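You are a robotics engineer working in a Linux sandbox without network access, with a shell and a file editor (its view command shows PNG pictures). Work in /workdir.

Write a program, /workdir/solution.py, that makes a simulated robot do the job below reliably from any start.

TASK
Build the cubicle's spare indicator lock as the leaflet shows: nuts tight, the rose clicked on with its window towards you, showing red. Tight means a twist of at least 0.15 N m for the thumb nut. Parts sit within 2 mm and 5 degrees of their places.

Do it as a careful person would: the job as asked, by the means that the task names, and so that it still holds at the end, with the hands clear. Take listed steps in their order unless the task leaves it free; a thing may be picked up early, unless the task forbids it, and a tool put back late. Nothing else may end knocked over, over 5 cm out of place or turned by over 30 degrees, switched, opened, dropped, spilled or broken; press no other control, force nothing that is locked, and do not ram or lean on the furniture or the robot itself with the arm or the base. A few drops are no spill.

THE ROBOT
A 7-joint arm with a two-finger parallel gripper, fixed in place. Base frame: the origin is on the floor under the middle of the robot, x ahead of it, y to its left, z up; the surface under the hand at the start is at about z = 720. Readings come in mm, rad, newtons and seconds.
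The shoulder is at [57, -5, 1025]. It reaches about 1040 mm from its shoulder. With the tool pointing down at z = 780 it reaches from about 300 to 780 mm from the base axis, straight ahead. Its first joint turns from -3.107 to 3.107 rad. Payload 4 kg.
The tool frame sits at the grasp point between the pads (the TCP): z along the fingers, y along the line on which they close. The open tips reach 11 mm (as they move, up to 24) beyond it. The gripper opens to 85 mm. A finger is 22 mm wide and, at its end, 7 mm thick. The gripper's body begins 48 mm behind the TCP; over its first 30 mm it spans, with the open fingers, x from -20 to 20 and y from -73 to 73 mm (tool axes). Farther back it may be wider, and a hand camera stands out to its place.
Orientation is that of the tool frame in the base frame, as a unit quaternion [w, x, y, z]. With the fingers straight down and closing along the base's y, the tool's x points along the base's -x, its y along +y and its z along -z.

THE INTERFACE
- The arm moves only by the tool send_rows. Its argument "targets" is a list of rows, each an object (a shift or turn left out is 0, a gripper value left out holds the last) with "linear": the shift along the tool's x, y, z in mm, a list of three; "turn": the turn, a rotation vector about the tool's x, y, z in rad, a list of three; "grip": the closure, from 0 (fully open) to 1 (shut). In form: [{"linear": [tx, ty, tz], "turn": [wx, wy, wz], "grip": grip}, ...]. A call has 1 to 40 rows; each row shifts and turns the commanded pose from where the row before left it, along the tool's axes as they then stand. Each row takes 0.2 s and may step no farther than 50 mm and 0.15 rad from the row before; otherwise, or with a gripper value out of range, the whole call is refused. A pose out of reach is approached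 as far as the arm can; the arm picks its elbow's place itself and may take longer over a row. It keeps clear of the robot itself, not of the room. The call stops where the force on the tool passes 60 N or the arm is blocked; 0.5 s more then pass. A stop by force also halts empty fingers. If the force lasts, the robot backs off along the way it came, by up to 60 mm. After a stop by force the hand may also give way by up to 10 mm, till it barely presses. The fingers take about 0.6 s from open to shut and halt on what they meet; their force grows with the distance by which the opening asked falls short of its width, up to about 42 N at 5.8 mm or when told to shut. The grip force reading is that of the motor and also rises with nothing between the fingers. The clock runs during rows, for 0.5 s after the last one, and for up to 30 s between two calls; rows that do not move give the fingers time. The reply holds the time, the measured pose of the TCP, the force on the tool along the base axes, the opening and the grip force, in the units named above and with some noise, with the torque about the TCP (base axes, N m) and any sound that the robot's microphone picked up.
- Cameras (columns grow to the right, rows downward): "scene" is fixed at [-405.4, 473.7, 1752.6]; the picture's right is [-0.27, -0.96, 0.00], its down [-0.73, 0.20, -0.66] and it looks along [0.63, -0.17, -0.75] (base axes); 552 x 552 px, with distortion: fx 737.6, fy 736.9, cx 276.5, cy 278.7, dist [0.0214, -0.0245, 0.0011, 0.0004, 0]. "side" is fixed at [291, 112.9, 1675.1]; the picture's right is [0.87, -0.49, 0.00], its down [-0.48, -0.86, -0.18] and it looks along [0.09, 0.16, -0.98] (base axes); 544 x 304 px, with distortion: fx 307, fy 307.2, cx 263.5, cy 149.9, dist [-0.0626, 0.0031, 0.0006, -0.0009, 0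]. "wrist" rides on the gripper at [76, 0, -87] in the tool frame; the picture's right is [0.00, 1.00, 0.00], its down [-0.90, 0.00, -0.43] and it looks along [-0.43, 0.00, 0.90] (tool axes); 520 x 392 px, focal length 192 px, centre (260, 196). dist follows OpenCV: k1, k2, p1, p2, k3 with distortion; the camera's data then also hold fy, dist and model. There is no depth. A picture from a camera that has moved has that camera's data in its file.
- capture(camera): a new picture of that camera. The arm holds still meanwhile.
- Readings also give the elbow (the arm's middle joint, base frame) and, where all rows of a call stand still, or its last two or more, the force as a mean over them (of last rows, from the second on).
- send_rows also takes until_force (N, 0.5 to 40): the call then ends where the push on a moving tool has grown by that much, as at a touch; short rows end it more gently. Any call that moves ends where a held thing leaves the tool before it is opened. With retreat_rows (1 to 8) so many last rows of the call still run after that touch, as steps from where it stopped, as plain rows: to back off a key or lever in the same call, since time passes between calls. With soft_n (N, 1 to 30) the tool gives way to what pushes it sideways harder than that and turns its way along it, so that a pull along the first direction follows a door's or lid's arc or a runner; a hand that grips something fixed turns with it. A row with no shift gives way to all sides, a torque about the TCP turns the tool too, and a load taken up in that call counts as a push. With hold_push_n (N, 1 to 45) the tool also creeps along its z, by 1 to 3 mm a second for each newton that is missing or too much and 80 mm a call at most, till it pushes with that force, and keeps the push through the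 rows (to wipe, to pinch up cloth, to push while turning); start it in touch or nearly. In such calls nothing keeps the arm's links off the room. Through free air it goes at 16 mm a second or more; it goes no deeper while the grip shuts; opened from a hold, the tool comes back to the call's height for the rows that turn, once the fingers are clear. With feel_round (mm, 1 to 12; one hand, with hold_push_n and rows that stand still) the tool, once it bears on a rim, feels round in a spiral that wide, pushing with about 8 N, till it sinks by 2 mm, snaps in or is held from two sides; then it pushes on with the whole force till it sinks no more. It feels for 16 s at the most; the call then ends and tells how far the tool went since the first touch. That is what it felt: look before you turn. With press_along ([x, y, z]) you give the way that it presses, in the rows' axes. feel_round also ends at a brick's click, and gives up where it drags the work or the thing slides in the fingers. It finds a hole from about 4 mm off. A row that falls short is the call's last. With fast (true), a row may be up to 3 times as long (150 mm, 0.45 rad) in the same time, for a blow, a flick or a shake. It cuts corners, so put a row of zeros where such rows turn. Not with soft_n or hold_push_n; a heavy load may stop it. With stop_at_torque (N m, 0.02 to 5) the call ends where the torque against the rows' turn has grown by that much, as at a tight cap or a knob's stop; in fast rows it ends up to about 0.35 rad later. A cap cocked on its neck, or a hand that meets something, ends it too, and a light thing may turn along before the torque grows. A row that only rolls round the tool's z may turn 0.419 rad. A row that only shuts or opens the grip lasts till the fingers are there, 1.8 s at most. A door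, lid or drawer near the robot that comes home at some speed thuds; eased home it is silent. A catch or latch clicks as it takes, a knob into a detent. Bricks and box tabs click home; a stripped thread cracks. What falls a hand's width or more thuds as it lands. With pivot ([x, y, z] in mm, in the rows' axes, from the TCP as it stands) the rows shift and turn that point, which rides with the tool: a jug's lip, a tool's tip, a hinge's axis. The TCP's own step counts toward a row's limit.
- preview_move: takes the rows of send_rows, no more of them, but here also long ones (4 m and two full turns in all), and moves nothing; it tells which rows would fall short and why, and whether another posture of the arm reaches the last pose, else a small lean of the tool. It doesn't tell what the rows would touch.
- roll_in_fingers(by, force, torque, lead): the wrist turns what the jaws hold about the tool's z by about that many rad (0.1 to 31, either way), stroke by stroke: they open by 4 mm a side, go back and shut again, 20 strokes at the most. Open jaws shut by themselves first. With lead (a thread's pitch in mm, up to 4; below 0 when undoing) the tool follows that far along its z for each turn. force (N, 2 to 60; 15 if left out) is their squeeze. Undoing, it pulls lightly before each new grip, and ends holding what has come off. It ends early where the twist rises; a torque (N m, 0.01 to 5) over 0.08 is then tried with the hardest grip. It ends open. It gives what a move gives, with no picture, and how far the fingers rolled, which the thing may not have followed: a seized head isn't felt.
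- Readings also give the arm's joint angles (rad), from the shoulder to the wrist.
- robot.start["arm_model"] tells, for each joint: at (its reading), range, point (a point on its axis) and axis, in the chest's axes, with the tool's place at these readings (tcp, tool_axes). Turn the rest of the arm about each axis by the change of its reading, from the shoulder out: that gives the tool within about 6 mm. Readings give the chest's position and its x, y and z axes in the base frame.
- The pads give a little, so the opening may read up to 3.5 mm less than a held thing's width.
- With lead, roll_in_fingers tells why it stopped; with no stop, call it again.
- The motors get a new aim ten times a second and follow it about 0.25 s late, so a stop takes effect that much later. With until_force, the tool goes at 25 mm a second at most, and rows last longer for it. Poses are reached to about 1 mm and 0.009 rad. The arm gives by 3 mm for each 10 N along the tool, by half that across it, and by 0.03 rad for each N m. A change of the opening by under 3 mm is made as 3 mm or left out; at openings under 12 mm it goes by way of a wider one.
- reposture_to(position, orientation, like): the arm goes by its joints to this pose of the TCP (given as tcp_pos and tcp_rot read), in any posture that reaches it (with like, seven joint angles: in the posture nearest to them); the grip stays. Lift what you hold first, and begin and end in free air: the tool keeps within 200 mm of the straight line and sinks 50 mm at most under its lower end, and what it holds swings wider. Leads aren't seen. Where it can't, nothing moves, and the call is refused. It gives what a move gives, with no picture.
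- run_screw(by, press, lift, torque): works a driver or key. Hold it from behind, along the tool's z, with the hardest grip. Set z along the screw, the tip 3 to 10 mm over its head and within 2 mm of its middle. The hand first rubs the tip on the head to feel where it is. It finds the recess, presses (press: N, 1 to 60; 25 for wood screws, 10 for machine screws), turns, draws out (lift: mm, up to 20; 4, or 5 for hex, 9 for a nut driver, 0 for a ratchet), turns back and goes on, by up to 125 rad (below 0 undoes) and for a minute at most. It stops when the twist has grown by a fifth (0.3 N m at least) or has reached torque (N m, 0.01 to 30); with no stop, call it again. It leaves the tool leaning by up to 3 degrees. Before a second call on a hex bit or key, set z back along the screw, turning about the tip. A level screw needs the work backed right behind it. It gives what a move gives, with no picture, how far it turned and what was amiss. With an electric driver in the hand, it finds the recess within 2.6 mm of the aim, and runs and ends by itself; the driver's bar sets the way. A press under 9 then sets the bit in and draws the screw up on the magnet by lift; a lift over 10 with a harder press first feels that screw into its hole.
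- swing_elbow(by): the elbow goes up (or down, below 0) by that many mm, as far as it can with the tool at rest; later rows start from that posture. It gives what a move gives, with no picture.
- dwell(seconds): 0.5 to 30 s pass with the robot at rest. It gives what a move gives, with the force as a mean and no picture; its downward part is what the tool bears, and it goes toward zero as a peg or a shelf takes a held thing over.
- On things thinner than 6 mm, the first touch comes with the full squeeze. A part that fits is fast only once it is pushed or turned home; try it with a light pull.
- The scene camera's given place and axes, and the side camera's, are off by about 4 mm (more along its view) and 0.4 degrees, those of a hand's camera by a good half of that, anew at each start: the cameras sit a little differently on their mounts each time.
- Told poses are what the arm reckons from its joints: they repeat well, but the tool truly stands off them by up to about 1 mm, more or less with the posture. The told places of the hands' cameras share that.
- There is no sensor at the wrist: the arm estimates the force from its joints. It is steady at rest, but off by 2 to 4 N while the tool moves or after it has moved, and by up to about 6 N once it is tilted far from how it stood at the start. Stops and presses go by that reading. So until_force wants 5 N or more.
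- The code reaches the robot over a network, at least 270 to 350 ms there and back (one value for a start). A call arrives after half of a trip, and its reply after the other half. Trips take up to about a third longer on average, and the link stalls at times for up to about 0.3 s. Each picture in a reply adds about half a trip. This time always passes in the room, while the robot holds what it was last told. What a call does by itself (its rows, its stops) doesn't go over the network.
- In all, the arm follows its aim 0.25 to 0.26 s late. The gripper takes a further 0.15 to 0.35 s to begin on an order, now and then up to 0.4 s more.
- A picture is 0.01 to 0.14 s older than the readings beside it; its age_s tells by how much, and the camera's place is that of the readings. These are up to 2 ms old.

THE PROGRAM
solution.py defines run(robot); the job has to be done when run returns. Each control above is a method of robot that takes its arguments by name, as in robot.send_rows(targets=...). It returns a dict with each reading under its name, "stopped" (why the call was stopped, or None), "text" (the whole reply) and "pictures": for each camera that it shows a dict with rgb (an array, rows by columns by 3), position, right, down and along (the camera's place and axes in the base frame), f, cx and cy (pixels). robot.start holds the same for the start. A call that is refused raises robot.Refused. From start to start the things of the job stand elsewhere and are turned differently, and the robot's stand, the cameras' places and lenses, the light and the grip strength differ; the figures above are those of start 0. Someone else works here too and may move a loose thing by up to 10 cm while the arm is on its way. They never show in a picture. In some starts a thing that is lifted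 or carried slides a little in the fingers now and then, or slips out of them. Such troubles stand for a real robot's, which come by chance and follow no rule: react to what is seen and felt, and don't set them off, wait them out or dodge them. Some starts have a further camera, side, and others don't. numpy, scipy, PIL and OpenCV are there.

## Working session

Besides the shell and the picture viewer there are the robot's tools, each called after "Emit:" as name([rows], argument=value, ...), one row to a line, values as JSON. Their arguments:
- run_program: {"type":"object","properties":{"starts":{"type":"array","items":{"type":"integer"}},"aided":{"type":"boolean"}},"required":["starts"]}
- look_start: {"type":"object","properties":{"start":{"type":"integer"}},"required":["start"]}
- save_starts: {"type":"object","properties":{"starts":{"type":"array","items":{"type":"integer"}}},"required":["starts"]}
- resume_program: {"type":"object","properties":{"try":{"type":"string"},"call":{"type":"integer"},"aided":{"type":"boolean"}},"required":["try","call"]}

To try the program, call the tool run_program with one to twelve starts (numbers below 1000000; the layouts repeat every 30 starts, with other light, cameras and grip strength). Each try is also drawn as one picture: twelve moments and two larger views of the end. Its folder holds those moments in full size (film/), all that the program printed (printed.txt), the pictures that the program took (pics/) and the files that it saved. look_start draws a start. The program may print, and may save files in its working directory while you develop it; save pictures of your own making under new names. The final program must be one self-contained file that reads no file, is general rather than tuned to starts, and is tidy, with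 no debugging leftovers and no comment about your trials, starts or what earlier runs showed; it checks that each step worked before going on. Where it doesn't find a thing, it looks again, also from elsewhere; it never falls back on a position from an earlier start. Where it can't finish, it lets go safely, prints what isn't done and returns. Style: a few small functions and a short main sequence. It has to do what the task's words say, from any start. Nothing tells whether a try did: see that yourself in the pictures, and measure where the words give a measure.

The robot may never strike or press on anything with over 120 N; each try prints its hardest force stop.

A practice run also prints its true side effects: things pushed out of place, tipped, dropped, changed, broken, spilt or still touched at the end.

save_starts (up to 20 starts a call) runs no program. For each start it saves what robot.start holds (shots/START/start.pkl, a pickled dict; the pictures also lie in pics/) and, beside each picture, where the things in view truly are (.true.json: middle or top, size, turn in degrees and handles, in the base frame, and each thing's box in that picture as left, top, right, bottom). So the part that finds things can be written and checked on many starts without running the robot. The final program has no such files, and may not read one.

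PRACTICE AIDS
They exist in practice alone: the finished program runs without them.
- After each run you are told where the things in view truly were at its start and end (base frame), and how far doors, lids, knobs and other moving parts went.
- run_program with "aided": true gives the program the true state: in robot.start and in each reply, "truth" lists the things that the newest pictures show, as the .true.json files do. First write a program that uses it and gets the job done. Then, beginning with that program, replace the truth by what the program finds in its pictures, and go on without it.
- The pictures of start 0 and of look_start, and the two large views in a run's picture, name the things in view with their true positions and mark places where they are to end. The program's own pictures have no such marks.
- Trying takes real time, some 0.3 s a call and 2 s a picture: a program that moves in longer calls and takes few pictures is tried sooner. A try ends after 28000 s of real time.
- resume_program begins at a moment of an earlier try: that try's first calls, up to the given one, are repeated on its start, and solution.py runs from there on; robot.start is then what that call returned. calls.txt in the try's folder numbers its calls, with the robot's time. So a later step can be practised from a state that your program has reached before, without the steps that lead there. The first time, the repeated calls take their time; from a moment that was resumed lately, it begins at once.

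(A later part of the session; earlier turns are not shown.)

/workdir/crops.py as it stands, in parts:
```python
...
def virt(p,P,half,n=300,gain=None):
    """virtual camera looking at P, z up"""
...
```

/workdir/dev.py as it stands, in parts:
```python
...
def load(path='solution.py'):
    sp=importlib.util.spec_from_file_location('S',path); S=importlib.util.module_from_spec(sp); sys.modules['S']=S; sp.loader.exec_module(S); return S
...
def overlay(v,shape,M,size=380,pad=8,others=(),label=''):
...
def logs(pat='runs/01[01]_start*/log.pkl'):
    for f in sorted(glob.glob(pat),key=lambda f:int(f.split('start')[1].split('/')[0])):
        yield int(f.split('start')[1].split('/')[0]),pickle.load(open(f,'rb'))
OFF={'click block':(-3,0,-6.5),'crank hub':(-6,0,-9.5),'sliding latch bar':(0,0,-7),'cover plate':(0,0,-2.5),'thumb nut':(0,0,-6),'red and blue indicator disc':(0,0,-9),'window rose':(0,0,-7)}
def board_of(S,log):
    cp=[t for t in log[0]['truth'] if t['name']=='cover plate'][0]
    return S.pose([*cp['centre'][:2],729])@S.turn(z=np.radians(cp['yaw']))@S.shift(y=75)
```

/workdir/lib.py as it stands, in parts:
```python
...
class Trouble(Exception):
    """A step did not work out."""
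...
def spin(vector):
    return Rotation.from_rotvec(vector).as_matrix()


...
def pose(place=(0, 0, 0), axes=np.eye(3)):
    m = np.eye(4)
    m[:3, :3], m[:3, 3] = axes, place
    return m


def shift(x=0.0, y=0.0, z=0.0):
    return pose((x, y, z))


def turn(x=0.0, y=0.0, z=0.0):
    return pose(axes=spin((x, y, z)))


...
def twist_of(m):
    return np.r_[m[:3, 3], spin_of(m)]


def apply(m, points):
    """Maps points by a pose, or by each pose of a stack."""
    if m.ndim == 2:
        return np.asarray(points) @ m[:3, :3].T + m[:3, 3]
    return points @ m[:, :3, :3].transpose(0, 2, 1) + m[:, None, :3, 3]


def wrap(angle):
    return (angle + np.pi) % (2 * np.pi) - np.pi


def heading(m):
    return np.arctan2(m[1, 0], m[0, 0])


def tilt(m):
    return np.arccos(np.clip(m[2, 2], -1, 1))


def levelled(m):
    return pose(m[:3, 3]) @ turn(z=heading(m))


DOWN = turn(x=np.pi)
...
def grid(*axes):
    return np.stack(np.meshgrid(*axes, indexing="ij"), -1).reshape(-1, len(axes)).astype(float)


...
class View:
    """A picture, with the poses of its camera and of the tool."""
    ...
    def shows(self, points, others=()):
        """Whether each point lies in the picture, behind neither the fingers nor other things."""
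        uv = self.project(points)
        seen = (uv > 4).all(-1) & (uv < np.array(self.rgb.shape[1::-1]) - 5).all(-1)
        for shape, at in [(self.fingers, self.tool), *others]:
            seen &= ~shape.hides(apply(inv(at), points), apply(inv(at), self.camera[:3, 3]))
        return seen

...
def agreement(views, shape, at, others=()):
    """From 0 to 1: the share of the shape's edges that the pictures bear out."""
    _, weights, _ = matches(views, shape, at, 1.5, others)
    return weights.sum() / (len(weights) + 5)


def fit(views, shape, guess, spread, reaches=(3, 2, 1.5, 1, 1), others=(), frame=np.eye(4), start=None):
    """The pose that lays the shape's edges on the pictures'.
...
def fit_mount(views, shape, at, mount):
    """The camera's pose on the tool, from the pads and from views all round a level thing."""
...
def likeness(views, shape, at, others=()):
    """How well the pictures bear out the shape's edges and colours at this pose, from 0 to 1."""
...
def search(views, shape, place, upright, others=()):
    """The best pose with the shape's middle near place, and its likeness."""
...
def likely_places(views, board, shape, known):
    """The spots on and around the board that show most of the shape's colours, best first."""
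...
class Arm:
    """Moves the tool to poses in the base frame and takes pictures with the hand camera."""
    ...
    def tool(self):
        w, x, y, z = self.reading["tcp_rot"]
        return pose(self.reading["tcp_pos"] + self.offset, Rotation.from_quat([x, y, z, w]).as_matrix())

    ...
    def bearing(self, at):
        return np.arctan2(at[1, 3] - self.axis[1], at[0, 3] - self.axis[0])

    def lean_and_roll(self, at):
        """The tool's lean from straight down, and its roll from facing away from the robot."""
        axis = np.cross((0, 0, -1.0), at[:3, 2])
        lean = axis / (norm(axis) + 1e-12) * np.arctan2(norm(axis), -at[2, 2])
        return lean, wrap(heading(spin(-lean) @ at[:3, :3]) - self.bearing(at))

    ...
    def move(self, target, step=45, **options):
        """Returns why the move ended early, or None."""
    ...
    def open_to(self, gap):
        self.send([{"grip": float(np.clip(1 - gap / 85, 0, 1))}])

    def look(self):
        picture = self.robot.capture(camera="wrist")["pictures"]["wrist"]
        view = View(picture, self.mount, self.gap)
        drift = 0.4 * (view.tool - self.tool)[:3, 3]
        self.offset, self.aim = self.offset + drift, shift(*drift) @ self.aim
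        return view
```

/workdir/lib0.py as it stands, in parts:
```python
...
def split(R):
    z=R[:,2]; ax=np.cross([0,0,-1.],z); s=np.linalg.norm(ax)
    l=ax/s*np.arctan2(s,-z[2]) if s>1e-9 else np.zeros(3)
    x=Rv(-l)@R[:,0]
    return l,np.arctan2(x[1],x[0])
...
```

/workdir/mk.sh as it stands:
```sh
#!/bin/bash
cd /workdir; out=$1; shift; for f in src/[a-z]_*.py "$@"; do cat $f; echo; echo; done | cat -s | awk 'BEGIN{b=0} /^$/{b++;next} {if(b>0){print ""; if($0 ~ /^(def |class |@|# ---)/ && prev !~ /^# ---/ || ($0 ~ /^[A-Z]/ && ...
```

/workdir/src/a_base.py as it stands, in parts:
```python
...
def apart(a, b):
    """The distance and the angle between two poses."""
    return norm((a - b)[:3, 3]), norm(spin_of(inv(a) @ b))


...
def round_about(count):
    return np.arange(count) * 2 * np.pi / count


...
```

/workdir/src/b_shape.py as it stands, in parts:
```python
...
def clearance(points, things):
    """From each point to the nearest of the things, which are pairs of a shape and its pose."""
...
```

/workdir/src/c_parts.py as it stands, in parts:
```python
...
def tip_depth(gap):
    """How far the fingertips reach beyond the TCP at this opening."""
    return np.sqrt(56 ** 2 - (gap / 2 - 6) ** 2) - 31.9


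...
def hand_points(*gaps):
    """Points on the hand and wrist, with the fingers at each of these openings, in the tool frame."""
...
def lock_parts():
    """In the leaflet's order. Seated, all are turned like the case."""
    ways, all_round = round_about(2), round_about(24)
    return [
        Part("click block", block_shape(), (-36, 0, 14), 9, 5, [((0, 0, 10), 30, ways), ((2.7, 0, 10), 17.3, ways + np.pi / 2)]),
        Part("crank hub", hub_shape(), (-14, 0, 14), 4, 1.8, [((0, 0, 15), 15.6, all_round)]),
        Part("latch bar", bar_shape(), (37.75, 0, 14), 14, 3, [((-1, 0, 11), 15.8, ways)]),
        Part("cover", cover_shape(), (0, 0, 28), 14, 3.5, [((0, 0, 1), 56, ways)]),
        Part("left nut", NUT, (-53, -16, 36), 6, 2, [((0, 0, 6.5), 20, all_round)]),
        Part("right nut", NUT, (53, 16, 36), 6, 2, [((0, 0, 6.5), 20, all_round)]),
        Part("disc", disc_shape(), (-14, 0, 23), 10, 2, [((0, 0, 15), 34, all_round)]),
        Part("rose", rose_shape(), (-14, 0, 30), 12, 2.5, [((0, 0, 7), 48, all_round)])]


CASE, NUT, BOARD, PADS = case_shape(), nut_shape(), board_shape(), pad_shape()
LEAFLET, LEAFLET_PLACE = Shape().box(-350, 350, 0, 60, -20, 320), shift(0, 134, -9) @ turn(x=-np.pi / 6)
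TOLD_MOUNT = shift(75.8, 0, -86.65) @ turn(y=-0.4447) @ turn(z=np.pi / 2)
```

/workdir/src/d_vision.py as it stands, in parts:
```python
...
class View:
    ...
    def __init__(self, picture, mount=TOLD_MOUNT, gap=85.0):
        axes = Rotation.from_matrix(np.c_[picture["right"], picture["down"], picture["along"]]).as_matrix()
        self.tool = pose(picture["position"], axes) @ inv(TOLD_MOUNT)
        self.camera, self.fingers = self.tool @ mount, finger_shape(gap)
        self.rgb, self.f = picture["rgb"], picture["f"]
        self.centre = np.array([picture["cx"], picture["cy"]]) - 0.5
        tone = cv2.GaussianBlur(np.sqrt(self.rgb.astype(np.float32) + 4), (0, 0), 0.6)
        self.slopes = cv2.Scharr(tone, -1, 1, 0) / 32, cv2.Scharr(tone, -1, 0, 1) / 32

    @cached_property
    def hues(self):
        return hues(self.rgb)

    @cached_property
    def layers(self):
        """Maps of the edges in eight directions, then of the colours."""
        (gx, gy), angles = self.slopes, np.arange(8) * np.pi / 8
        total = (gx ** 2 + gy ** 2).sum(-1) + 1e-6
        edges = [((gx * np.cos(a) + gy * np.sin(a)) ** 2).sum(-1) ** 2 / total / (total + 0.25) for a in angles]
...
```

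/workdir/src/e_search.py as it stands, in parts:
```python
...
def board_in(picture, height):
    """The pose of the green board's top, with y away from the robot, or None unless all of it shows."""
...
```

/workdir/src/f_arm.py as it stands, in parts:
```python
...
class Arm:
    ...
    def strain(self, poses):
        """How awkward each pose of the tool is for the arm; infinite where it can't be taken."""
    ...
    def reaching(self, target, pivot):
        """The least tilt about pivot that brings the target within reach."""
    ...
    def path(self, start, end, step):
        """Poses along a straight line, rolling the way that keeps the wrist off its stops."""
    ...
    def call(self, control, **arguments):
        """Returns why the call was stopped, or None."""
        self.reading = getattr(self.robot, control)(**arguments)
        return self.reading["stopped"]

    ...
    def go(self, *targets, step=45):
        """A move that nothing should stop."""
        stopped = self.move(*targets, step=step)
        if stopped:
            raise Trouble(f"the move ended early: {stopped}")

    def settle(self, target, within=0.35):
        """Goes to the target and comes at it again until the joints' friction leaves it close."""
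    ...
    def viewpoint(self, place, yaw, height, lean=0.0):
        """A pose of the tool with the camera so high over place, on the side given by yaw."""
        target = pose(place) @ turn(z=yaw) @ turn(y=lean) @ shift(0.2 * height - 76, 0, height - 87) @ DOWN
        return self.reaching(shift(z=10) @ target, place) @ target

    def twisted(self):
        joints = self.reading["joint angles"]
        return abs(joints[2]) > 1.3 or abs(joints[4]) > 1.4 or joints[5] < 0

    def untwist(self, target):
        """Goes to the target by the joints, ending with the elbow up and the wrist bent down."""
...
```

View /workdir/start0/pics/000_scene.png

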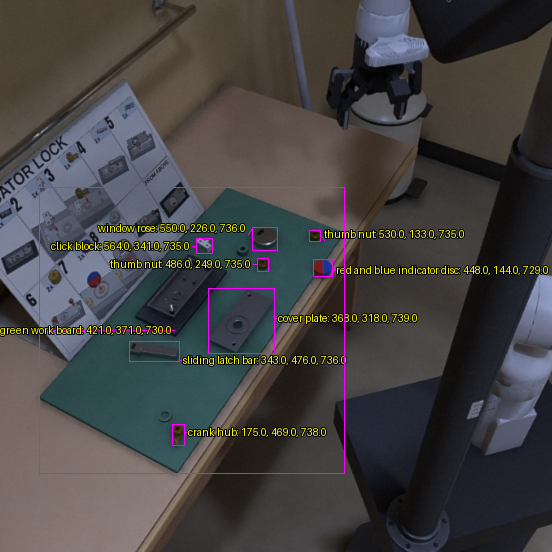

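```bash
cd /workdir && cat > src/g_bench.py <<'EOF'
# ---------------------------------------------------------------- knowing where things are

class Bench:
    """Where the board, the case and the parts are, and what the hand holds."""

    def __init__(self, arm):
        self.arm, self.parts = arm, lock_parts()
        self.board = self.case = self.load = self.grasp = None

    def things(self, but=None):
        known = [(CASE, self.case)] + [(part.shape, part.at) for part in self.parts if part is not but]
        return [(shape, at) for shape, at in known if at is not None]

    def solids(self, but=None):
        return [(BOARD, self.board), (LEAFLET, self.board @ LEAFLET_PLACE), *self.things(but)]

    def seat(self, part):
        return self.case @ shift(*part.seat)

    def home(self):
        return self.arm.viewpoint(apply(self.board, (0, -25, 0)), heading(self.board) + np.pi / 2, 360)

    def travel(self, target):
        """Goes up, across and down to the target, keeping the hand and its load clear."""
        arm, points = self.arm, hand_points(round(self.arm.gap))
        if self.load:
            points = np.vstack([points, apply(inv(self.grasp), self.load.shape.points[::5])])
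        for height in self.board[2, 3] + np.arange(32, 300, 8):
            ends = [shift(z=max(0, height - apply(at, points)[:, 2].min())) @ at for at in (arm.aim, target)]
            up, over = (arm.reaching(at, at[:3, 3]) @ at for at in ends)
            if clearance(apply(arm.path(up, over, 12), points).reshape(-1, 3), self.solids()).min() > 10:
                break
        arm.go(up, up, over, over, arm.reaching(target, target[:3, 3]) @ target, step=25 if self.load else 45)

    def view(self, place, yaw, height):
        """A picture of place from so high, and from the side given by yaw on the board."""
        self.travel(self.arm.viewpoint(place, heading(self.board) + yaw, height))
        return self.arm.look()

    def views_round(self, place, count):
        """Close pictures of place, from two opposite sides and then from a third."""
        first = np.pi * (np.cos(heading(self.arm.tool) - heading(self.board)) < 0)
        return [self.view(place, first + yaw, 150) for yaw in np.linspace(0, np.pi, count) * np.cos(first)]

    def resting(self, part, at):
        """The pose set level onto the board or the table, if that is where the part stands."""
        height = (inv(self.board) @ at)[2, 3]
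        levels = [level for level in (0, -9, 8) if abs(height - level) < 3 and tilt(at) < 0.09]
        return shift(z=levels[0] - height) @ levelled(at) if levels else at


def find_board(bench):
    """Finds the board with the room's cameras, and then from above it."""
    arm, pictures = bench.arm, bench.arm.robot.start["pictures"]
    for sideways in 0, 250, -250, 0:
        found = [at for at in (board_in(picture, BOARD_HEIGHT) for picture in pictures.values()) if at is not None]
        if found:
            break
        arm.go(shift(450, sideways, BOARD_HEIGHT + 330) @ DOWN)
        pictures = {name: arm.robot.capture(camera=name)["pictures"][name] for name in pictures}
    else:
        raise Trouble("the work board is not to be seen")
    bench.board = found[0]
    bench.travel(bench.home())
    if arm.twisted():
        arm.untwist(bench.home())
    closer = board_in(arm.robot.capture(camera="wrist")["pictures"]["wrist"], BOARD_HEIGHT)
    dbg("board", f6(bench.board), closer is not None and f6(inv(bench.board) @ closer))  #DBG
    if closer is not None:
        bench.board = closer


def overview(bench):
    """Pictures of all of the board and the table around it, from two sides."""
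    spots = [(u, 0) for u in (-280, -120, 40, 200)] + [(u, np.pi) for u in (280, 120, -40, -200)]
    return [bench.view(apply(bench.board, (u, -20, 0)), yaw, 190) for u, yaw in spots]


def best_find(bench, views, part, places, upright):
    finds = [search(views, part.shape, place, upright, bench.things(part), bench.solids(part)) for place in places]
    return max(finds, key=second, default=(None, 0))


def calibrate(bench):
    """Measures how the hand camera sits, on the flat cover, and then where the case is."""
    arm, cover, views = bench.arm, bench.parts[3], overview(bench)
    bench.case, _ = search(views, CASE, apply(bench.board @ CASE_PLACE, CASE.middle), True, (), bench.solids())
    places = islice(likely_places(views, bench.board, cover.shape, bench.things()), 2)
    at, score = best_find(bench, views, cover, [place + (0, 0, 6) for place in places], True)
    dbg("rough case", f6(inv(bench.board) @ bench.case), "cover", f6(inv(bench.board) @ at), round(score, 2))  #DBG
    if score < 0.25:
        raise Trouble("the cover is not to be seen")
    close = []
    for yaw, lean in (np.pi, 0), (-2.2, 0), (-1.1, 0), (0, 0), (0, 0.45):
        side = arm.bearing(at) + np.pi / 2
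        bench.travel(shift(*at[:3, 3] + (0, 0, 55)) @ turn(z=side) @ turn(y=lean) @ turn(z=yaw) @ DOWN @ shift(x=-30))
        close.append(arm.look())
    at, mount = fit_mount(close, cover.shape, levelled(at))
    dbg("mount", f6(inv(TOLD_MOUNT) @ mount), "cover", f6(at), [round(agreement([v], cover.shape, at), 2) for v in close])  #DBG
    if min(agreement([view], cover.shape, at) for view in close) < 0.35:
        raise Trouble("the pictures of the cover do not agree")
    arm.mount, cover.at = mount, at
    for view in views:
        view.camera = view.tool @ mount
    find_case(bench)
    identify(bench, views)


def find_case(bench):
    place = apply(bench.case, CASE.middle)
    at, score = search(bench.views_round(place, 2), CASE, place, True, bench.things()[1:], bench.solids()[:1])
    dbg("case", f6(at), round(score, 2), f6(inv(bench.case) @ at))  #DBG
    if score < 0.2:
        raise Trouble("the case is not to be seen")
    bench.case = levelled(at)
    bench.board = bench.case @ inv(CASE_PLACE)


def identify(bench, views):
    """Finds the loose parts in the pictures: first where they were, then standing, then lying anyhow."""
    loose = [bench.parts[i] for i in (3, 6, 4, 5, 1, 7, 2, 0) if not bench.parts[i].fitted]
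    for part in loose:
        if part.at is not None:
            at = fit(views, part.shape, part.at, [2, 2, 1, 0.02, 0.02, 0.05], others=bench.things(part))
            part.at = at if likeness(views, part.shape, at, bench.things(part)) > 0.4 else None
    for upright, least in (True, 0.42), (False, 0.25):
        for part in loose:
            if part.at is None:
                places = list(islice(likely_places(views, bench.board, part.shape, bench.things()), 3))
                at, score = best_find(bench, views, part, places, upright)
                dbg("  find", part.name, upright, round(score, 2), at is not None and f6(inv(bench.board) @ at))  #DBG
                part.at = at if score > least else None


def examine(bench, part, place):
    """Finds the part's pose from close by; forgets where it is if it is not at that place."""
    views = bench.views_round(place, 3)
    (standing, plain), (lying, odd) = (best_find(bench, views, part, [place], upright) for upright in (True, False))
    dbg("  examine", part.name, round(plain, 2), f6(inv(bench.board) @ standing), round(odd, 2), f6(inv(bench.board) @ lying))  #DBG
    part.at = None if max(plain, odd) < 0.25 else standing if plain > 0.92 * odd else lying
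EOF
cat > src/h_plan.py <<'EOF'
# ---------------------------------------------------------------- choosing how to grip and where to put

@dataclass
class Plan:
    grasp: np.ndarray  # the tool's pose in the part's frame
    width: float
    room: float  # between the fingers and the nearest thing
    goal: np.ndarray
    seats: bool  # whether the goal is the part's seat, or only a better place to take it from


def free_spots(bench, part, near):
    """A few empty places on the board, handy for the arm and near the given one."""
    spots = apply(bench.board, grid(np.arange(-240, 241, 20), np.arange(-95, 66, 20), [0]))
    cost = abs(norm((spots - bench.arm.shoulder)[:, :2], axis=1) - 540) + 0.3 * norm(spots - near, axis=1)
    patch, chosen = grid(*[np.linspace(-1, 1, 15) * (part.shape.radius + 22)] * 2, [3]), []
    for spot in spots[np.argsort(cost)]:
        if all(norm(spot - other) > 70 for other in chosen) and clearance(spot + patch, bench.solids(part)).min() > 2.5:
            chosen.append(spot)
    return chosen[:3]


def laid_at(spot, shape, axes):
    """The pose, turned like axes, in which the shape's middle is over the spot and its lowest point on it."""
    return pose(spot - (*(axes @ shape.middle)[:2], (shape.points @ axes[2]).min()), axes)


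def destinations(bench, part):
    """Sets of goals, each with a penalty: the seat; a free spot, upright; a free spot, less tilted or as it lies."""
    if tilt(part.at) < 0.12:
        yield [bench.seat(part) @ turn(z=yaw) for yaw in round_about(12 if part.shape is NUT else 1)], 0
    spots, lean = free_spots(bench, part, part.at[:3, 3]), tilt(part.at)
    axis = np.cross(part.at[:3, 2], (0, 0, 1)) / (np.sin(lean) + 1e-9)
    for angle, penalty in (lean, 2.5), (min(lean, 1.75), 5), (0, 7):
        turns = spin(np.outer(round_about(12), (0, 0, 1))) @ spin(axis * angle) @ part.at[:3, :3]
        yield [laid_at(spot, part.shape, axes) for spot in spots for axes in turns], penalty


def choose_plan(bench, part):
    """The handiest grip and goal with which the hand stays clear of everything."""
    grasps, widths, costs = part.grasps
    costs, solids, options = costs + bench.arm.strain(part.at @ grasps), bench.solids(part), []
    for goals, penalty in destinations(bench, part):
        strains = np.array([bench.arm.strain(goal @ grasps) for goal in goals])
        totals = costs + strains.min(0) + (penalty or np.where(tilt(grasps) > np.pi - 0.45, 0, np.inf))
        options += [(totals[i], i, goals[strains[:, i].argmin()], not penalty) for i in np.flatnonzero(np.isfinite(totals))]
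    best, least = None, np.inf
    for cost, i, goal, seats in sorted(options, key=lambda option: option[0]):
        if cost >= least:
            break
        points = apply(grasps[i], hand_points(widths[i] + 0.8, widths[i] + 4.5))
        if part.shape.distance(points).min() > 0:
            ends = np.array([part.at, shift(z=seats * (part.slack - 0.5)) @ goal])
            room = clearance(apply(ends, points).reshape(-1, 3), solids).min()
            if room > 0.5 and cost + 0.25 * max(0, 3 - room) < least:
                best, least = Plan(grasps[i], widths[i], room, goal, seats), cost + 0.25 * max(0, 3 - room)
    if best is None:
        raise Trouble(f"there is no way to grip the {part.name}")
    dbg(f"  plan {part.name} cost {least:.2f} seats {best.seats} room {best.room:.1f} w {best.width} grasp", best.grasp[:3, 3].round(1), f"lean {180 - np.degrees(tilt(best.grasp)):.0f}", "tool lean/roll", [np.degrees(np.r_[norm(l), r]).round().tolist() for l, r in (bench.arm.lean_and_roll(m @ best.grasp) for m in (part.at, best.goal))])  #DBG
    return best
EOF
cat > src/i_steps.py <<'EOF'
# ---------------------------------------------------------------- the steps

def pick(bench, part, plan):
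    arm, others = bench.arm, bench.things(part)
    arm.open_to(plan.width + min(10, 4.5 + plan.room))
    bench.travel(part.at @ plan.grasp @ shift(z=-35))
    views = [arm.look()]
    at = fit(views, part.shape, bench.resting(part, part.at), [3, 3, 0.1, 0.003, 0.003, 0.1], others=others)
    dbg("  pregrasp", f6(inv(part.at) @ at), round(likeness(views, part.shape, at, others), 2), "z", f6(inv(bench.board) @ part.at)[2])  #DBG
    if likeness(views, part.shape, at, others) < 0.25:
        part.at = None
        raise Trouble(f"the {part.name} is no longer where it was")
    part.at = at
    arm.settle(at @ plan.grasp @ shift(z=-16), 0.7)
    if arm.move(at @ plan.grasp, step=5, until_force=8):
        raise Trouble(f"the fingers met something beside the {part.name}")
    arm.open_to(0)
    dbg("  gripped", arm.gap, f6(inv(at @ plan.grasp) @ arm.tool))  #DBG
    if not -3.5 < arm.gap - plan.width < 2:
        raise Trouble(f"the fingers did not close on the {part.name} as planned")
    bench.load, bench.grasp, part.at = part, inv(at) @ arm.tool, None
    arm.go(shift(z=20) @ arm.aim, step=8)
    measure_load(bench)


def measure_load(bench):
    """Measures how the part sits in the fingers, and returns the picture."""
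    view, shape = bench.arm.look(), bench.load.shape
    guess = view.tool @ inv(bench.grasp)
    firm = fit([view], shape, guess, [1.5, 1, 0.3, 0.02, 0.02, 0.05], frame=bench.grasp)
    slid = fit([view], shape, guess, [4, 1, 4, 0.02, 0.2, 0.05], (6, 4, 3, 2, 1.5, 1, 1), frame=bench.grasp)
    scores = [agreement([view], shape, at) for at in (firm, slid)]
    dbg("  held", bench.arm.gap, *[f"{f6(inv(view.tool) @ at @ bench.grasp)} {s:.2f}" for at, s in zip((firm, slid), scores)])  #DBG
    if max(scores) < 0.25:
        raise Trouble(f"the {bench.load.name} is not in the fingers as it should be")
    bench.grasp = inv(slid if scores[1] > 1.15 * scores[0] else firm) @ view.tool
    return view


def lower(bench, goal, depth):
    """Takes the load straight down to the goal, or until it bears on something."""
    arm = bench.arm
    target = goal @ bench.grasp
    target = arm.reaching(shift(z=depth) @ target, goal[:3, 3]) @ target
    arm.settle(shift(z=depth + 2) @ target)
    stopped = arm.move(shift(z=-2.5) @ target, step=1, until_force=6)
    dbg("  lowered", f6(inv(goal) @ arm.tool @ inv(bench.grasp)), arm.reading["force"], bool(stopped))  #DBG


def release(bench):
    arm, part = bench.arm, bench.load
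    part.at, bench.load = arm.tool @ inv(bench.grasp), None
    arm.open_to(arm.gap + 4.5)
    arm.go(arm.aim @ shift(z=-25), step=8)
    arm.open_to(85)


def set_down(bench, goal):
    part = bench.load
    bench.travel(shift(z=20) @ goal @ bench.grasp)
    lower(bench, shift(z=-3) @ goal, 8)
    release(bench)
    examine(bench, part, apply(part.at, part.shape.middle))


def insert(bench, goal):
    arm, part = bench.arm, bench.load
    bench.travel(shift(z=part.depth + 12) @ goal @ bench.grasp)
    view = measure_load(bench)
    others = [*bench.things()[1:], (part.shape, view.tool @ inv(bench.grasp))]
    case = fit([view], CASE, bench.case, [1, 1, 0.05, 0.001, 0.001, 0.01], others=others)
    dbg("  case seen", f6(inv(bench.seat(part)) @ case @ shift(*part.seat)), round(agreement([view], CASE, case, others), 2))  #DBG
    lower(bench, goal, part.depth)

    def height():
        return (inv(goal) @ arm.tool @ inv(bench.grasp))[2, 3]
    if height() > part.slack or part.name == "rose":
        arm.call("send_rows", targets=[{}] * 3, hold_push_n=25 if part.name == "rose" else 8, feel_round=3,
                 press_along=(-arm.tool[2, :3]).tolist())
        arm.aim = arm.tool
        dbg("  felt", f6(inv(goal) @ arm.tool @ inv(bench.grasp)), [l for l in arm.reading["text"].split("\n") if "went" in l or "heard" in l])  #DBG
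    if height() > part.slack + 1.5:
        raise Trouble(f"the {part.name} does not go in")
    release(bench)


def sits(bench, part, seat):
    """Whether the part is seen at the seat."""
    views, others = bench.views_round(apply(seat, part.shape.middle), 2), bench.things(part)
    fits = [fit(views, part.shape, shift(z=z) @ seat, [2, 2, 2, 0.05, 0.05, 0.1], others=others) for z in (0, 3, 6)]
    at, score = max(((at, agreement(views, part.shape, at, others)) for at in fits), key=second)
    distance, angle = apart(at, seat)
    dbg("  sits", part.name, f6(inv(seat) @ at), round(score, 2), round(likeness(views, part.shape, at, others), 2))  #DBG
    part.at = at
    return score > 0.25 and distance < 2.2 and angle < 0.09


def tighten(bench, part):
    arm, place = bench.arm, apply(bench.seat(part), (0, 0, tip_depth(20) - 1))

    def astride():
        target = pose(place) @ turn(z=heading(arm.tool)) @ DOWN
        return arm.reaching(target, place - (0, 0, 16)) @ target
    arm.open_to(31)
    bench.travel(shift(z=18) @ astride())
    for _ in range(8):
        arm.settle(astride(), 0.6)
        stopped = arm.call("roll_in_fingers", by=14, force=20, torque=0.3, lead=1)
        arm.aim = arm.tool
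        dbg("  rolled", f6(inv(astride()) @ arm.tool), arm.reading.get("fingers rolled"), stopped)  #DBG
        if stopped:
            break
    arm.go(shift(z=25) @ arm.aim, step=8)
    arm.open_to(85)
    if not (sits(bench, part, bench.seat(part) @ shift(z=-6)) and "twist" in (stopped or "")):
        raise Trouble(f"the {part.name} is not tight")


def let_go(bench):
    """Puts down what the hand still holds, and takes the hand clear."""
    arm, part = bench.arm, bench.load
    if part and arm.gap > 5:
        at = arm.tool @ inv(bench.grasp)
        set_down(bench, laid_at(free_spots(bench, part, at[:3, 3])[0], part.shape, at[:3, :3]))
    else:
        bench.load = None
        arm.open_to(arm.gap + 6)
        arm.move(arm.aim @ shift(z=-25), step=8)
    if arm.twisted():
        bench.travel(bench.home())
        arm.untwist(bench.home())


def fit_part(bench, part):
    """Brings the part one step nearer to being fitted."""
    if part.at is None:
        bench.arm.open_to(85)
        identify(bench, overview(bench))
        if part.at is None:
            raise Trouble(f"the {part.name} is not to be seen")
    if tilt(part.at) > 0.05:
        examine(bench, part, apply(part.at, part.shape.middle))
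        if part.at is None:
            return
    if part.shape is NUT and tilt(part.at) > np.pi / 2:
        part.at = part.at @ shift(z=12) @ DOWN
    part.at = bench.resting(part, part.at)
    plan = choose_plan(bench, part)
    pick(bench, part, plan)
    if not plan.seats:
        return set_down(bench, plan.goal)
    insert(bench, plan.goal)
    if part.shape is NUT:
        tighten(bench, part)
    elif not sits(bench, part, plan.goal):
        examine(bench, part, apply(part.at, part.shape.middle))
        raise Trouble(f"the {part.name} does not sit right")
    part.fitted = True


def run(robot):
    bench = Bench(Arm(robot))
    find_board(bench)
    calibrate(bench)
    for part in bench.parts:
        for _ in range(6):
            dbg("==", part.name, "t", bench.arm.reading["time"], "call", robot.n)  #DBG
            try:
                fit_part(bench, part)
            except Trouble as trouble:
                print(f"Trying again: {trouble}.")
                let_go(bench)
            if part.fitted:
                break
        else:
            print("Not done:", part.name)
            break
    bench.travel(bench.home())
EOF
cat > tail.py <<'EOF'
import pickle, sys as _sys, time as _time
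LOG=[]
def f6(m):
    t=twist_of(m); return np.r_[t[:3].round(1),np.degrees(t[3:]).round(1)].tolist()
def dbg(*a): print(*a)
class Spy:
    def __init__(s,r): s.r=r; s.start=r.start; s.n=0; s.Refused=r.Refused; s.last=r.start
    def __getattr__(s,k):
        def f(**kw):
            r=getattr(s.r,k)(**kw); s.n+=1
            if k=='capture':
                fr=_sys._getframe(1); names=[]
                while fr and len(names)<5: names.append(fr.f_code.co_name); fr=fr.f_back
                b=BENCH[0]
                LOG.append(dict(n=s.n,tag=names,pic=r['pictures'][kw['camera']],reading={k:x for k,x in s.last.items() if k not in('pictures','truth')},truth=r.get('truth'),mount=b.arm.mount,board=b.board,case=b.case,load=b.load and b.load.name,grasp=b.grasp,parts={p.name:(p.at,p.fitted) for p in b.parts}))
            else:
                s.last=r
                odd=[l for l in r['text'].split('\n') if 'heard' in l or 'out of reach' in l]
                st=r.get('stopped')
                if odd or st and 'as much as was asked' not in st and 'twist at' not in st: print('   !call',s.n,k,r.get('time'),r.get('tcp_pos'),r.get('finger_gap'),(st or '')[:170],odd)
            return r
        return f
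BENCH=[None]
_init=Bench.__init__
def _i(self,arm): _init(self,arm); BENCH[0]=self
Bench.__init__=_i
_run=run
def run(robot):
    t=_time.time(); c=_time.process_time()
    try: _run(Spy(robot))
    finally:
        pickle.dump(LOG,open('log.pkl','wb')); print('real',round(_time.time()-t),'cpu',round(_time.process_time()-c),'pics',len(LOG))
EOF
python - <<'EOF'
import re
p='/workdir/src/c_parts.py'; s=open(p).read()
s=s.replace('[((0, 0, 1), 56, ways)]','[((0, 0, -0.5), 56, ways)]')
s=s.replace('TOLD_MOUNT = ','BOARD_HEIGHT, CASE_PLACE = 729, shift(y=50)\nTOLD_MOUNT = ')
open(p,'w').write(s)
EOF
cat > t12.py <<'EOF'
from dev import *
import time,sys
S=load('lib.py'); np.set_printoptions(precision=1,suppress=True,linewidth=200); inv=S.inv; norm=S.norm
NM={'click block':'click block','crank hub':'crank hub','latch bar':'sliding latch bar','cover':'cover plate','left nut':'thumb nut','right nut':'thumb nut','disc':'red and blue indicator disc','rose':'window rose'}
M=pickle.load(open('mounts.pkl','rb')); sel=[int(a) for a in sys.argv[1:]]
class R: pass
S.dbg=lambda *a: out.append(a)
for s,log in logs():
    if sel and s not in sel: continue
    r=R(); r.start=pickle.load(open(f'shots/{s}/start.pkl','rb')); b=S.Bench(S.Arm(r)); out=[]
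    b.board=board_of(S,log); views=[S.View(r['pic'],M[s]) for r in log if r['tag']=='sv']; t0=time.time()
    b.case,l=S.search(views,S.CASE,S.apply(b.board@S.CASE_PLACE,S.CASE.middle),True,(),b.solids())
    b.board=S.levelled(b.case)@inv(S.CASE_PLACE)
    S.identify(b,views); print('start',s,'case',round(l,2),f'{time.time()-t0:.0f}s',' '.join(f"{a[1].split()[-1]}:{'U' if a[2] else 'A'}{a[3]:.2f}" for a in out))
    for p in b.parts:
        if p.at is None: print('    MISSING',p.name); continue
        c=S.apply(p.at,p.shape.middle); t=min([t for t in log[0]['truth'] if t['name']==NM[p.name]],key=lambda t:norm(c-t['centre']))
        e=norm(c-t['centre']); y=np.degrees(S.wrap(S.heading(p.at)-np.radians(t['yaw']))); T=np.degrees(S.tilt(p.at))
        if e>4 or t['tilt'] or T>3 or (abs(y)>5 and 'nut' not in p.name): print(f"    {p.name} e{e:.0f} y{y:.0f} T{T:.0f}/{t['tilt']}")
    pickle.dump((b.board,b.case,[p.at for p in b.parts]),open(f'v/found{s}.pkl','wb'))
EOF
./mk.sh lib.py tail.py; export OMP_NUM_THREADS=1 OPENBLAS_NUM_THREADS=1; (timeout 550 python t12.py 0 1 2 3 4 6 8 > v/a.txt 2>&1 &  timeout 550 python t12.py 11 12 17 19 20 24 26 > v/b.txt 2>&1; wait); cat v/a.txt v/b.txt
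```

```text
start 0 case 0.41 70s cover:U0.49 disc:U0.59 nut:U0.66 nut:U0.65 hub:U0.48 rose:U0.46 bar:U0.40 block:U0.59 bar:A0.52
    latch bar e391 y79 T120/0
start 1 case 0.36 109s cover:U0.52 disc:U0.51 nut:U0.58 nut:U0.58 hub:U0.41 rose:U0.41 bar:U0.40 block:U0.18 hub:A0.42 rose:A0.44 bar:A0.45 block:A0.50
    click block e3 y-28 T85/0
    crank hub e2 y-0 T4/0
    latch bar e1 y0 T19/0
    cover e1 y-0 T4/0
    left nut e4 y-37 T0/0
    rose e3 y71 T179/0
start 2 case 0.47 43s cover:U0.69 disc:U0.70 nut:U0.67 nut:U0.64 hub:U0.54 rose:U0.20 bar:U0.56 block:U0.54 rose:A0.54
    rose e1 y1 T19/19
start 3 case 0.48 59s cover:U0.59 disc:U0.66 nut:U0.58 nut:U0.41 hub:U0.37 rose:U0.57 bar:U0.51 block:U0.25 nut:A0.60 hub:A0.51 block:A0.61
    click block e2 y-0 T21/22
    crank hub e2 y1 T99/98
    right nut e2 y3 T91/90
start 4 case 0.45 46s cover:U0.56 disc:U0.73 nut:U0.60 nut:U0.34 hub:U0.40 rose:U0.55 bar:U0.51 block:U0.67 nut:A0.62 hub:A0.41
    crank hub e1 y-0 T4/0
    right nut e2 y-101 T135/42
start 6 case 0.56 38s cover:U0.71 disc:U0.75 nut:U0.64 nut:U0.63 hub:U0.36 rose:U0.60 bar:U0.56 block:U0.56 hub:A0.61
    crank hub e1 y-0 T99/97
start 8 case 0.45 25s cover:U0.57 disc:U0.63 nut:U0.54 nut:U0.45 hub:U0.46 rose:U0.59 bar:U0.51 block:U0.54
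    right nut e0 y-73 T0/90
start 11 case 0.47 47s cover:U0.62 disc:U0.61 nut:U0.71 nut:U0.61 hub:U0.35 rose:U0.52 bar:U0.52 block:U0.26 hub:A0.48 block:A0.58
    click block e2 y-2 T21/24
    crank hub e2 y46 T86/96
start 12 case 0.48 30s cover:U0.63 disc:U0.18 nut:U0.67 nut:U0.66 hub:U0.51 rose:U0.55 bar:U0.54 block:U0.59 disc:A0.58
    disc e2 y2 T35/35
start 17 case 0.37 79s cover:U0.48 disc:U0.33 nut:U0.58 nut:U0.56 hub:U0.51 rose:U0.41 bar:U0.46 block:U0.23 disc:A0.50 rose:A0.41 block:A0.49
    click block e3 y-85 T93/28
    latch bar e4 y-1 T1/0
    disc e1 y0 T32/34
start 19 case 0.47 41s cover:U0.57 disc:U0.70 nut:U0.39 nut:U0.39 hub:U0.47 rose:U0.48 bar:U0.43 block:U0.54 nut:A0.65 nut:A0.56
    left nut e1 y61 T43/39
    right nut e1 y-101 T140/42
start 20 case 0.47 38s cover:U0.58 disc:U0.73 nut:U0.55 nut:U0.36 hub:U0.35 rose:U0.52 bar:U0.53 block:U0.66 nut:A0.62 hub:A0.44
    crank hub e2 y16 T47/47
    right nut e1 y180 T46/47
start 24 case 0.52 41s cover:U0.64 disc:U0.80 nut:U0.70 nut:U0.62 hub:U0.42 rose:U0.51 bar:U0.48 block:U0.64 hub:A0.46
    crank hub e5 y38 T59/47
start 26 case 0.48 53s cover:U0.61 disc:U0.33 nut:U0.65 nut:U0.63 hub:U0.35 rose:U0.55 bar:U0.51 block:U0.54 disc:A0.59 hub:A0.54
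    crank hub e1 y-1 T100/100
    disc e1 y-0 T34/34
```

```bash
cd /workdir && cat > t13.py <<'EOF'
from dev import *
import time,sys
S=load('lib.py'); np.set_printoptions(precision=2,suppress=True,linewidth=200); inv=S.inv; norm=S.norm
NM={'click block':'click block','crank hub':'crank hub','latch bar':'sliding latch bar','cover':'cover plate','left nut':'thumb nut','right nut':'thumb nut','disc':'red and blue indicator disc','rose':'window rose'}
M=pickle.load(open('mounts.pkl','rb')); sel=[int(a) for a in sys.argv[1:]]; ims=[]
for s,log in logs():
    if s not in sel: continue
    board,case,ats=pickle.load(open(f'v/found{s}.pkl','rb')); B=board_of(S,log)
    print(s,'mount',f6(inv(S.TOLD_MOUNT)@M[s]),'board',f6(inv(B)@board))
    views=[S.View(r['pic'],M[s]) for r in log if r['tag']=='sv']
    for p in S.lock_parts():
        if p.name not in('click block','latch bar','rose'): continue
        t=[t for t in log[0]['truth'] if t['name']==NM[p.name]][0]
        at=S.pose(t['centre'])@S.turn(z=np.radians(t['yaw']))@S.shift(*OFF[t['name']])
        vs=sorted((v for v in views if v.shows(at[None,:3,3],[(S.CASE,case)]).all()),key=lambda v:norm(v.camera[:3,3]-at[:3,3]))[:4]
        a=S.fit(vs,p.shape,at,S.LEVEL)
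        print(p.name,f6(inv(at)@a),round(S.likeness(vs,p.shape,a),2),[round(S.agreement([v],p.shape,a),2) for v in vs],[f6(inv(a)@S.fit([v],p.shape,a,[3,3,.01,.001,.001,.001]))[:2] for v in vs])
        ims+=[overlay(v,p.shape,a,size=230,label=p.name) for v in vs]+[np.zeros((10,10,3),np.uint8)]*(4-len(vs))
cv2.imwrite('v/o.png',grid(ims,4))
EOF
cat crops.py; python t13.py 1 0 17
```

```text
import pickle, sys, numpy as np, cv2
def virt(p,P,half,n=300,gain=None):
    """virtual camera looking at P, z up"""
    c=p['position']; d=P-c; D=np.linalg.norm(d); d/=D
    r=np.cross(d,[0,0,1.]); 
    if np.linalg.norm(r)<0.3: r=p['right']-d*(d@p['right'])
    r/=np.linalg.norm(r); dn=np.cross(d,r)
    hx,hy=half if isinstance(half,tuple) else (half,half)
    s,t=np.meshgrid(np.linspace(-hx,hx,n),np.linspace(-hy,hy,int(n*hy/hx)))
    Q=P-c+s[...,None]*r+t[...,None]*dn
    z=Q@p['along']; x=p['cx']+p['f']*(Q@p['right'])/z; y=p['cy']+p['f']*(Q@p['down'])/z
    im=cv2.remap(p['rgb'],(x-.5).astype(np.float32),(y-.5).astype(np.float32),cv2.INTER_CUBIC)
    im=(255*(im/max(60,np.percentile(im,99.5))).clip(0,1)**0.7).astype(np.uint8)
    return im[...,::-1]
def grid(ims,cols):
    h=max(i.shape[0] for i in ims); w=max(i.shape[1] for i in ims)
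    M=np.zeros(((len(ims)+cols-1)//cols*h,cols*w,3),np.uint8)
    for k,im in enumerate(ims): M[k//cols*h:k//cols*h+im.shape[0],k%cols*w:k%cols*w+im.shape[1]]=im
    return M
if __name__=='__main__':
    log=pickle.load(open('runs/006_start6/log.pkl','rb'))
    C=dict(block=([247,411,735],22),hub=([321,254,727],22),disc=([401,210,738],24),nut=([448,255,735],18),rose=([593,336,736],30),bar=([352,506,736],48),cover=([368,318,739],72),case=([456,407,748],80))
    for names,out,n,cols in ((['block','hub'],'a',260,6),(['disc','nut','rose'],'b',220,7),(['bar'],'c',380,4),(['case'],'d',520,3)):
        ims=[virt(r['pictures']['wrist'],np.array(C[r['tag']][0],float),C[r['tag']][1],n) for r in log if r['tag'] in names]
        cv2.imwrite(f'v/{out}.png',grid(ims,cols))
0 mount [-1.27, 2.45, -1.86, -0.46, -0.23, 0.26] board [0.79, -0.54, -0.58, 0.0, 0.0, -0.04]
click block [0.86, -0.65, 1.93, 0.18, -0.02, -0.68] 0.59 [np.float64(0.62), np.float64(0.55)] [[0.04, -0.1], [0.01, 0.17]]
latch bar [0.28, 1.41, 0.02, 0.29, -0.29, -0.63] 0.39 [np.float64(0.45), np.float64(0.36), np.float64(0.36)] [[-0.07, 0.38], [0.59, -0.29], [-0.05, -0.18]]
rose [-0.65, -0.4, 0.11, 0.21, -0.56, 0.81] 0.45 [np.float64(0.42), np.float64(0.45), np.float64(0.49)] [[-0.3, -0.15], [0.26, 0.1], [-0.01, 0.02]]
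1 mount [1.09, -0.89, 2.84, -0.02, -0.12, -0.14] board [-0.27, -0.78, -2.14, 0.0, 0.0, -0.02]
click block [1.6, -0.54, -0.23, -0.04, -0.41, 0.75] 0.42 [np.float64(0.41), np.float64(0.41), np.float64(0.42)] [[0.08, -0.07], [0.32, 0.25], [-0.04, 0.02]]
latch bar [0.28, -0.38, -1.33, 0.61, 0.1, 0.13] 0.36 [np.float64(0.4), np.float64(0.36), np.float64(0.33)] [[-0.05, -0.38], [0.23, 0.32], [0.22, -0.51]]
rose [-1.64, -0.05, -0.55, 0.42, -0.37, 0.39] 0.39 [np.float64(0.42), np.float64(0.36)] [[-0.44, -0.01], [0.3, -0.09]]
17 mount [-1.1, -0.6, -0.24, 0.11, -0.38, 0.07] board [0.1, 0.78, -1.51, 0.0, 0.0, -0.22]
click block [1.28, 0.78, 1.09, 0.01, -0.01, -1.42] 0.22 [np.float64(0.26), np.float64(0.19)] [[0.12, 0.23], [-0.04, 0.41]]
latch bar [-0.71, 0.9, -2.82, -0.19, 0.82, -0.7] 0.44 [np.float64(0.57), np.float64(0.38), np.float64(0.36), np.float64(0.44)] [[0.1, -0.09], [-0.47, 0.38], [0.5, 0.36], [-0.25, 0.45]]
rose [-0.89, 0.68, -0.91, -0.17, 0.09, 0.39] 0.41 [np.float64(0.44), np.float64(0.4), np.float64(0.44)] [[-0.17, 0.36], [0.13, 0.7], [0.03, -0.5]]
```

View /workdir/v/o.png

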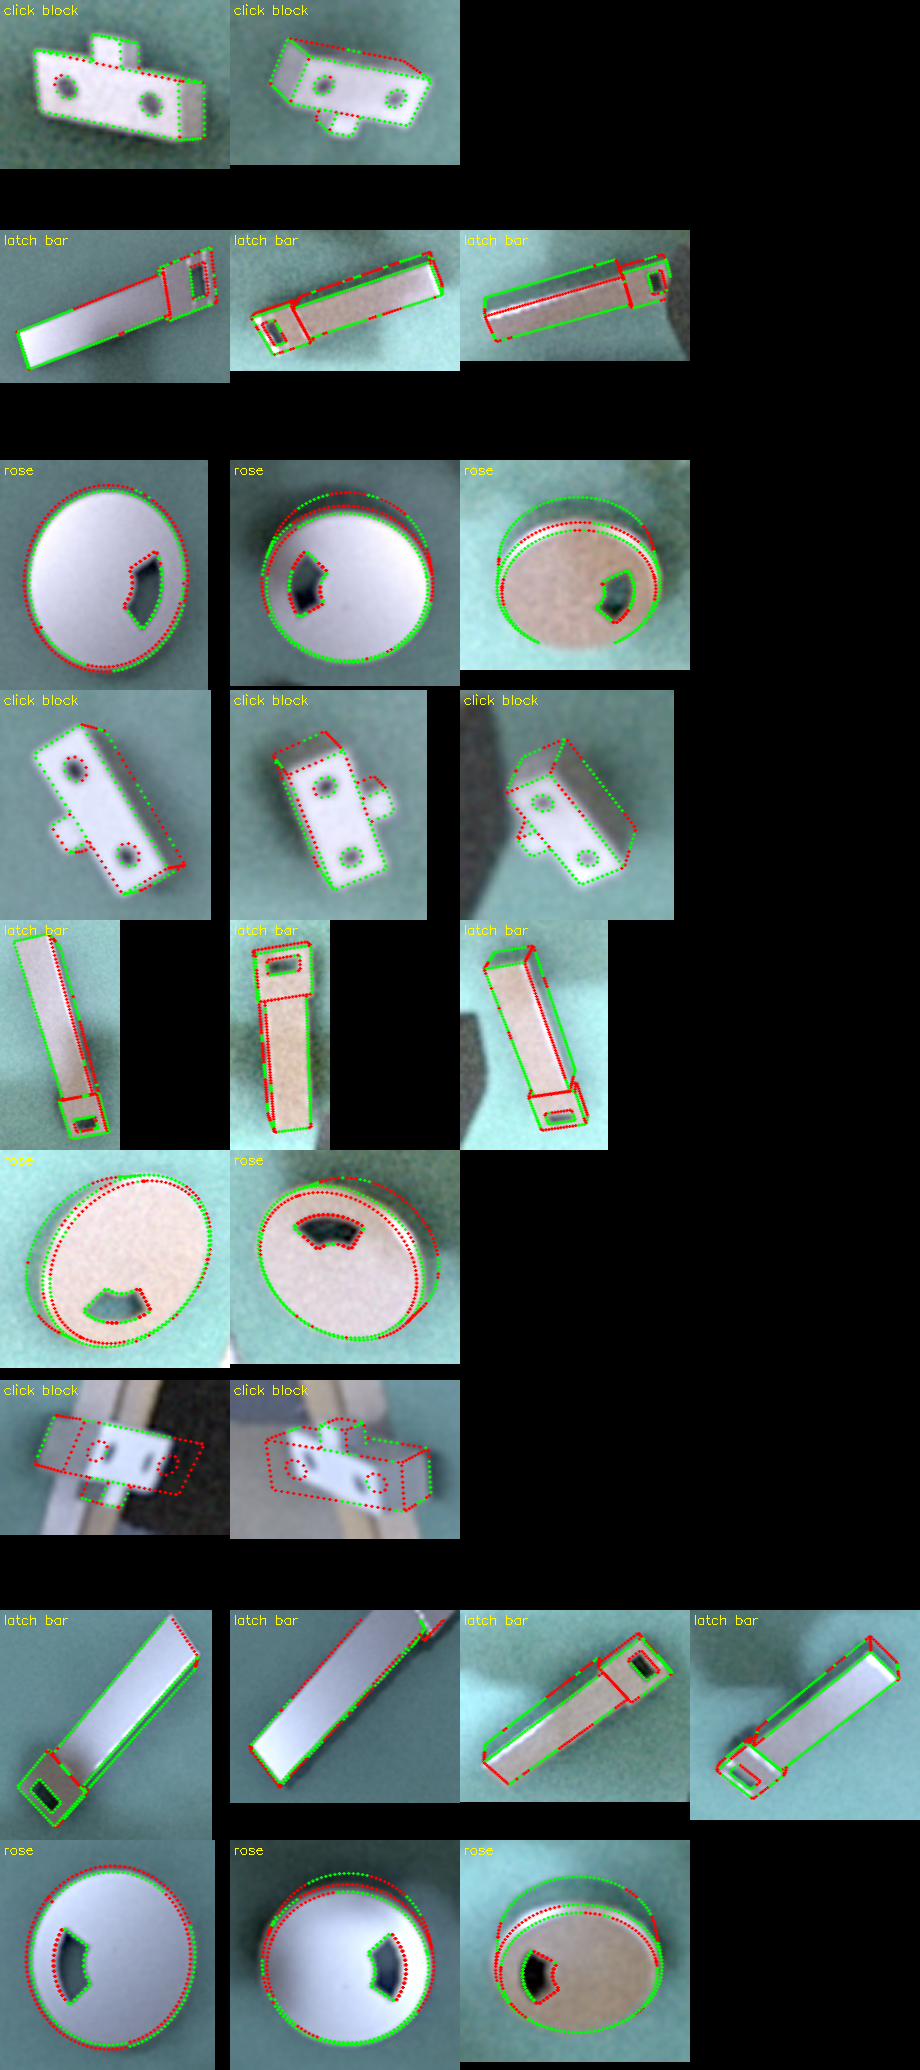

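```bash
cd /workdir && cat > t14.py <<'EOF'
from dev import *
import time,sys
S=load('lib.py'); np.set_printoptions(precision=2,suppress=True,linewidth=200); inv=S.inv; norm=S.norm
NM={'click block':'click block','crank hub':'crank hub','latch bar':'sliding latch bar','cover':'cover plate','left nut':'thumb nut','disc':'red and blue indicator disc','rose':'window rose'}
M=pickle.load(open('mounts.pkl','rb'))
def mk(v,g):
    if g is None: return v
    im=v.rgb.astype(np.float32)+4; m=cv2.GaussianBlur(im,(0,0),4)
    tone=cv2.GaussianBlur(im**g,(0,0),0.6); k=np.sqrt(m)/(2*g*cv2.GaussianBlur(im**g,(0,0),4))
    v.slopes=cv2.Scharr(tone,-1,1,0)/32*k,cv2.Scharr(tone,-1,0,1)/32*k; return v
L=list(logs())
for g in None,1,1.6,2.2:
    res={}
    for s,log in L:
        views=[mk(S.View(r['pic'],M[s]),g) for r in log if r['tag']=='sv']
        for p in S.lock_parts():
            if p.name not in NM: continue
            t=[t for t in log[0]['truth'] if t['name']==NM[p.name]][0]
            if t['tilt']: continue
            at=S.pose(t['centre'])@S.turn(z=np.radians(t['yaw']))@S.shift(*OFF[t['name']])
            vs=sorted((v for v in views if v.shows(at[None,:3,3]).all()),key=lambda v:norm(v.camera[:3,3]-at[:3,3]))[:4]
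            a=S.fit(vs,p.shape,at,S.LEVEL)
            b=S.fit(vs[:1],p.shape,a,[9,9,9,.001,.001,.01])
            res.setdefault(p.name,[]).append((S.agreement(vs,p.shape,a),(inv(a)@b)[2,3]))
    print(g,' '.join(f"{k.split()[-1]} {np.mean(v,0)[0]:.2f}/{np.min(v,0)[0]:.2f} z{np.mean(v,0)[1]:.1f}±{np.std(v,0)[1]:.1f}" for k,v in res.items()))
EOF
export OMP_NUM_THREADS=1 OPENBLAS_NUM_THREADS=1; python t14.py
```

```text
None block 0.58/0.42 z0.3±1.7 hub 0.40/0.32 z-2.6±3.9 bar 0.47/0.36 z-1.3±1.5 cover 0.58/0.46 z0.9±0.5 nut 0.60/0.45 z0.2±2.1 disc 0.66/0.51 z0.8±1.2 rose 0.53/0.39 z-0.3±0.8
1 block 0.60/0.46 z0.0±1.5 hub 0.40/0.33 z-2.8±4.1 bar 0.47/0.37 z-1.4±1.5 cover 0.59/0.48 z0.8±0.5 nut 0.62/0.47 z0.1±2.0 disc 0.68/0.53 z0.6±1.0 rose 0.55/0.43 z-0.2±0.8
1.6 block 0.61/0.50 z-0.3±1.2 hub 0.39/0.34 z-3.0±4.2 bar 0.46/0.37 z-1.6±1.5 cover 0.60/0.50 z0.7±0.5 nut 0.61/0.47 z-0.4±2.0 disc 0.68/0.54 z0.3±0.7 rose 0.56/0.45 z0.0±0.5
2.2 block 0.59/0.50 z-0.5±1.1 hub 0.37/0.33 z-3.3±4.4 bar 0.45/0.36 z-1.7±1.5 cover 0.60/0.50 z0.6±0.5 nut 0.59/0.46 z-1.1±2.1 disc 0.66/0.52 z-0.0±0.5 rose 0.56/0.47 z0.1±0.5
```

```bash
cd /workdir && python - <<'EOF'
p='/workdir/src/d_vision.py'; s=open(p).read()
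old=s[s.index("        tone = cv2.GaussianBlur(np.sqrt"):s.index("    @cached_property\n    def hues")]
new='''        light = (self.rgb.astype(np.float32) + 4) ** 1.8
        sharp, gain = cv2.GaussianBlur(light, (0, 0), 0.6), cv2.GaussianBlur(light, (0, 0), 4) ** -0.72 / 115
        self.slopes = cv2.Scharr(sharp, -1, 1, 0) * gain, cv2.Scharr(sharp, -1, 0, 1) * gain

'''
s=s.replace(old,new); open(p,'w').write(s)
EOF
./mk.sh lib.py tail.py; cat > t15.py <<'EOF'
from dev import *
from crops import virt
S=load('lib.py'); inv=S.inv; norm=S.norm
M=pickle.load(open('mounts.pkl','rb')); ims=[]
log=pickle.load(open('runs/009_start23/log.pkl','rb'))
for r in log:
    if r['tag'] in('hub','hub_held','bar','bar_held','block_hover','hub_hover'):
        nm={'h':'crank hub','b':'sliding latch bar'}[r['tag'][0]] if r['tag'][:5]!='block' else 'click block'
        t=[t for t in r['truth'] if t['name']==nm][0]; v=S.View(r['pic'],r['mount'])
        p=dict(r['pic']); p.update(position=v.camera[:3,3],right=v.camera[:3,0],down=v.camera[:3,1],along=v.camera[:3,2])
        ims.append(virt(p,np.array(t['centre'],float),{'crank hub':20,'click block':30}.get(nm,44),300))
for s,log in logs():
    if s in (6,24):
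        for r in log:
            if 'hub' in r['tag']:
                t=[t for t in r['truth'] if t['name']=='crank hub'][0]; v=S.View(r['pic'],M[s])
                p=dict(r['pic']); p.update(position=v.camera[:3,3],right=v.camera[:3,0],down=v.camera[:3,1],along=v.camera[:3,2])
                ims.append(virt(p,np.array(t['centre'],float),20,300))
cv2.imwrite('v/o.png',grid(ims,4))
EOF
python t15.py
```

```text
(no output)
```

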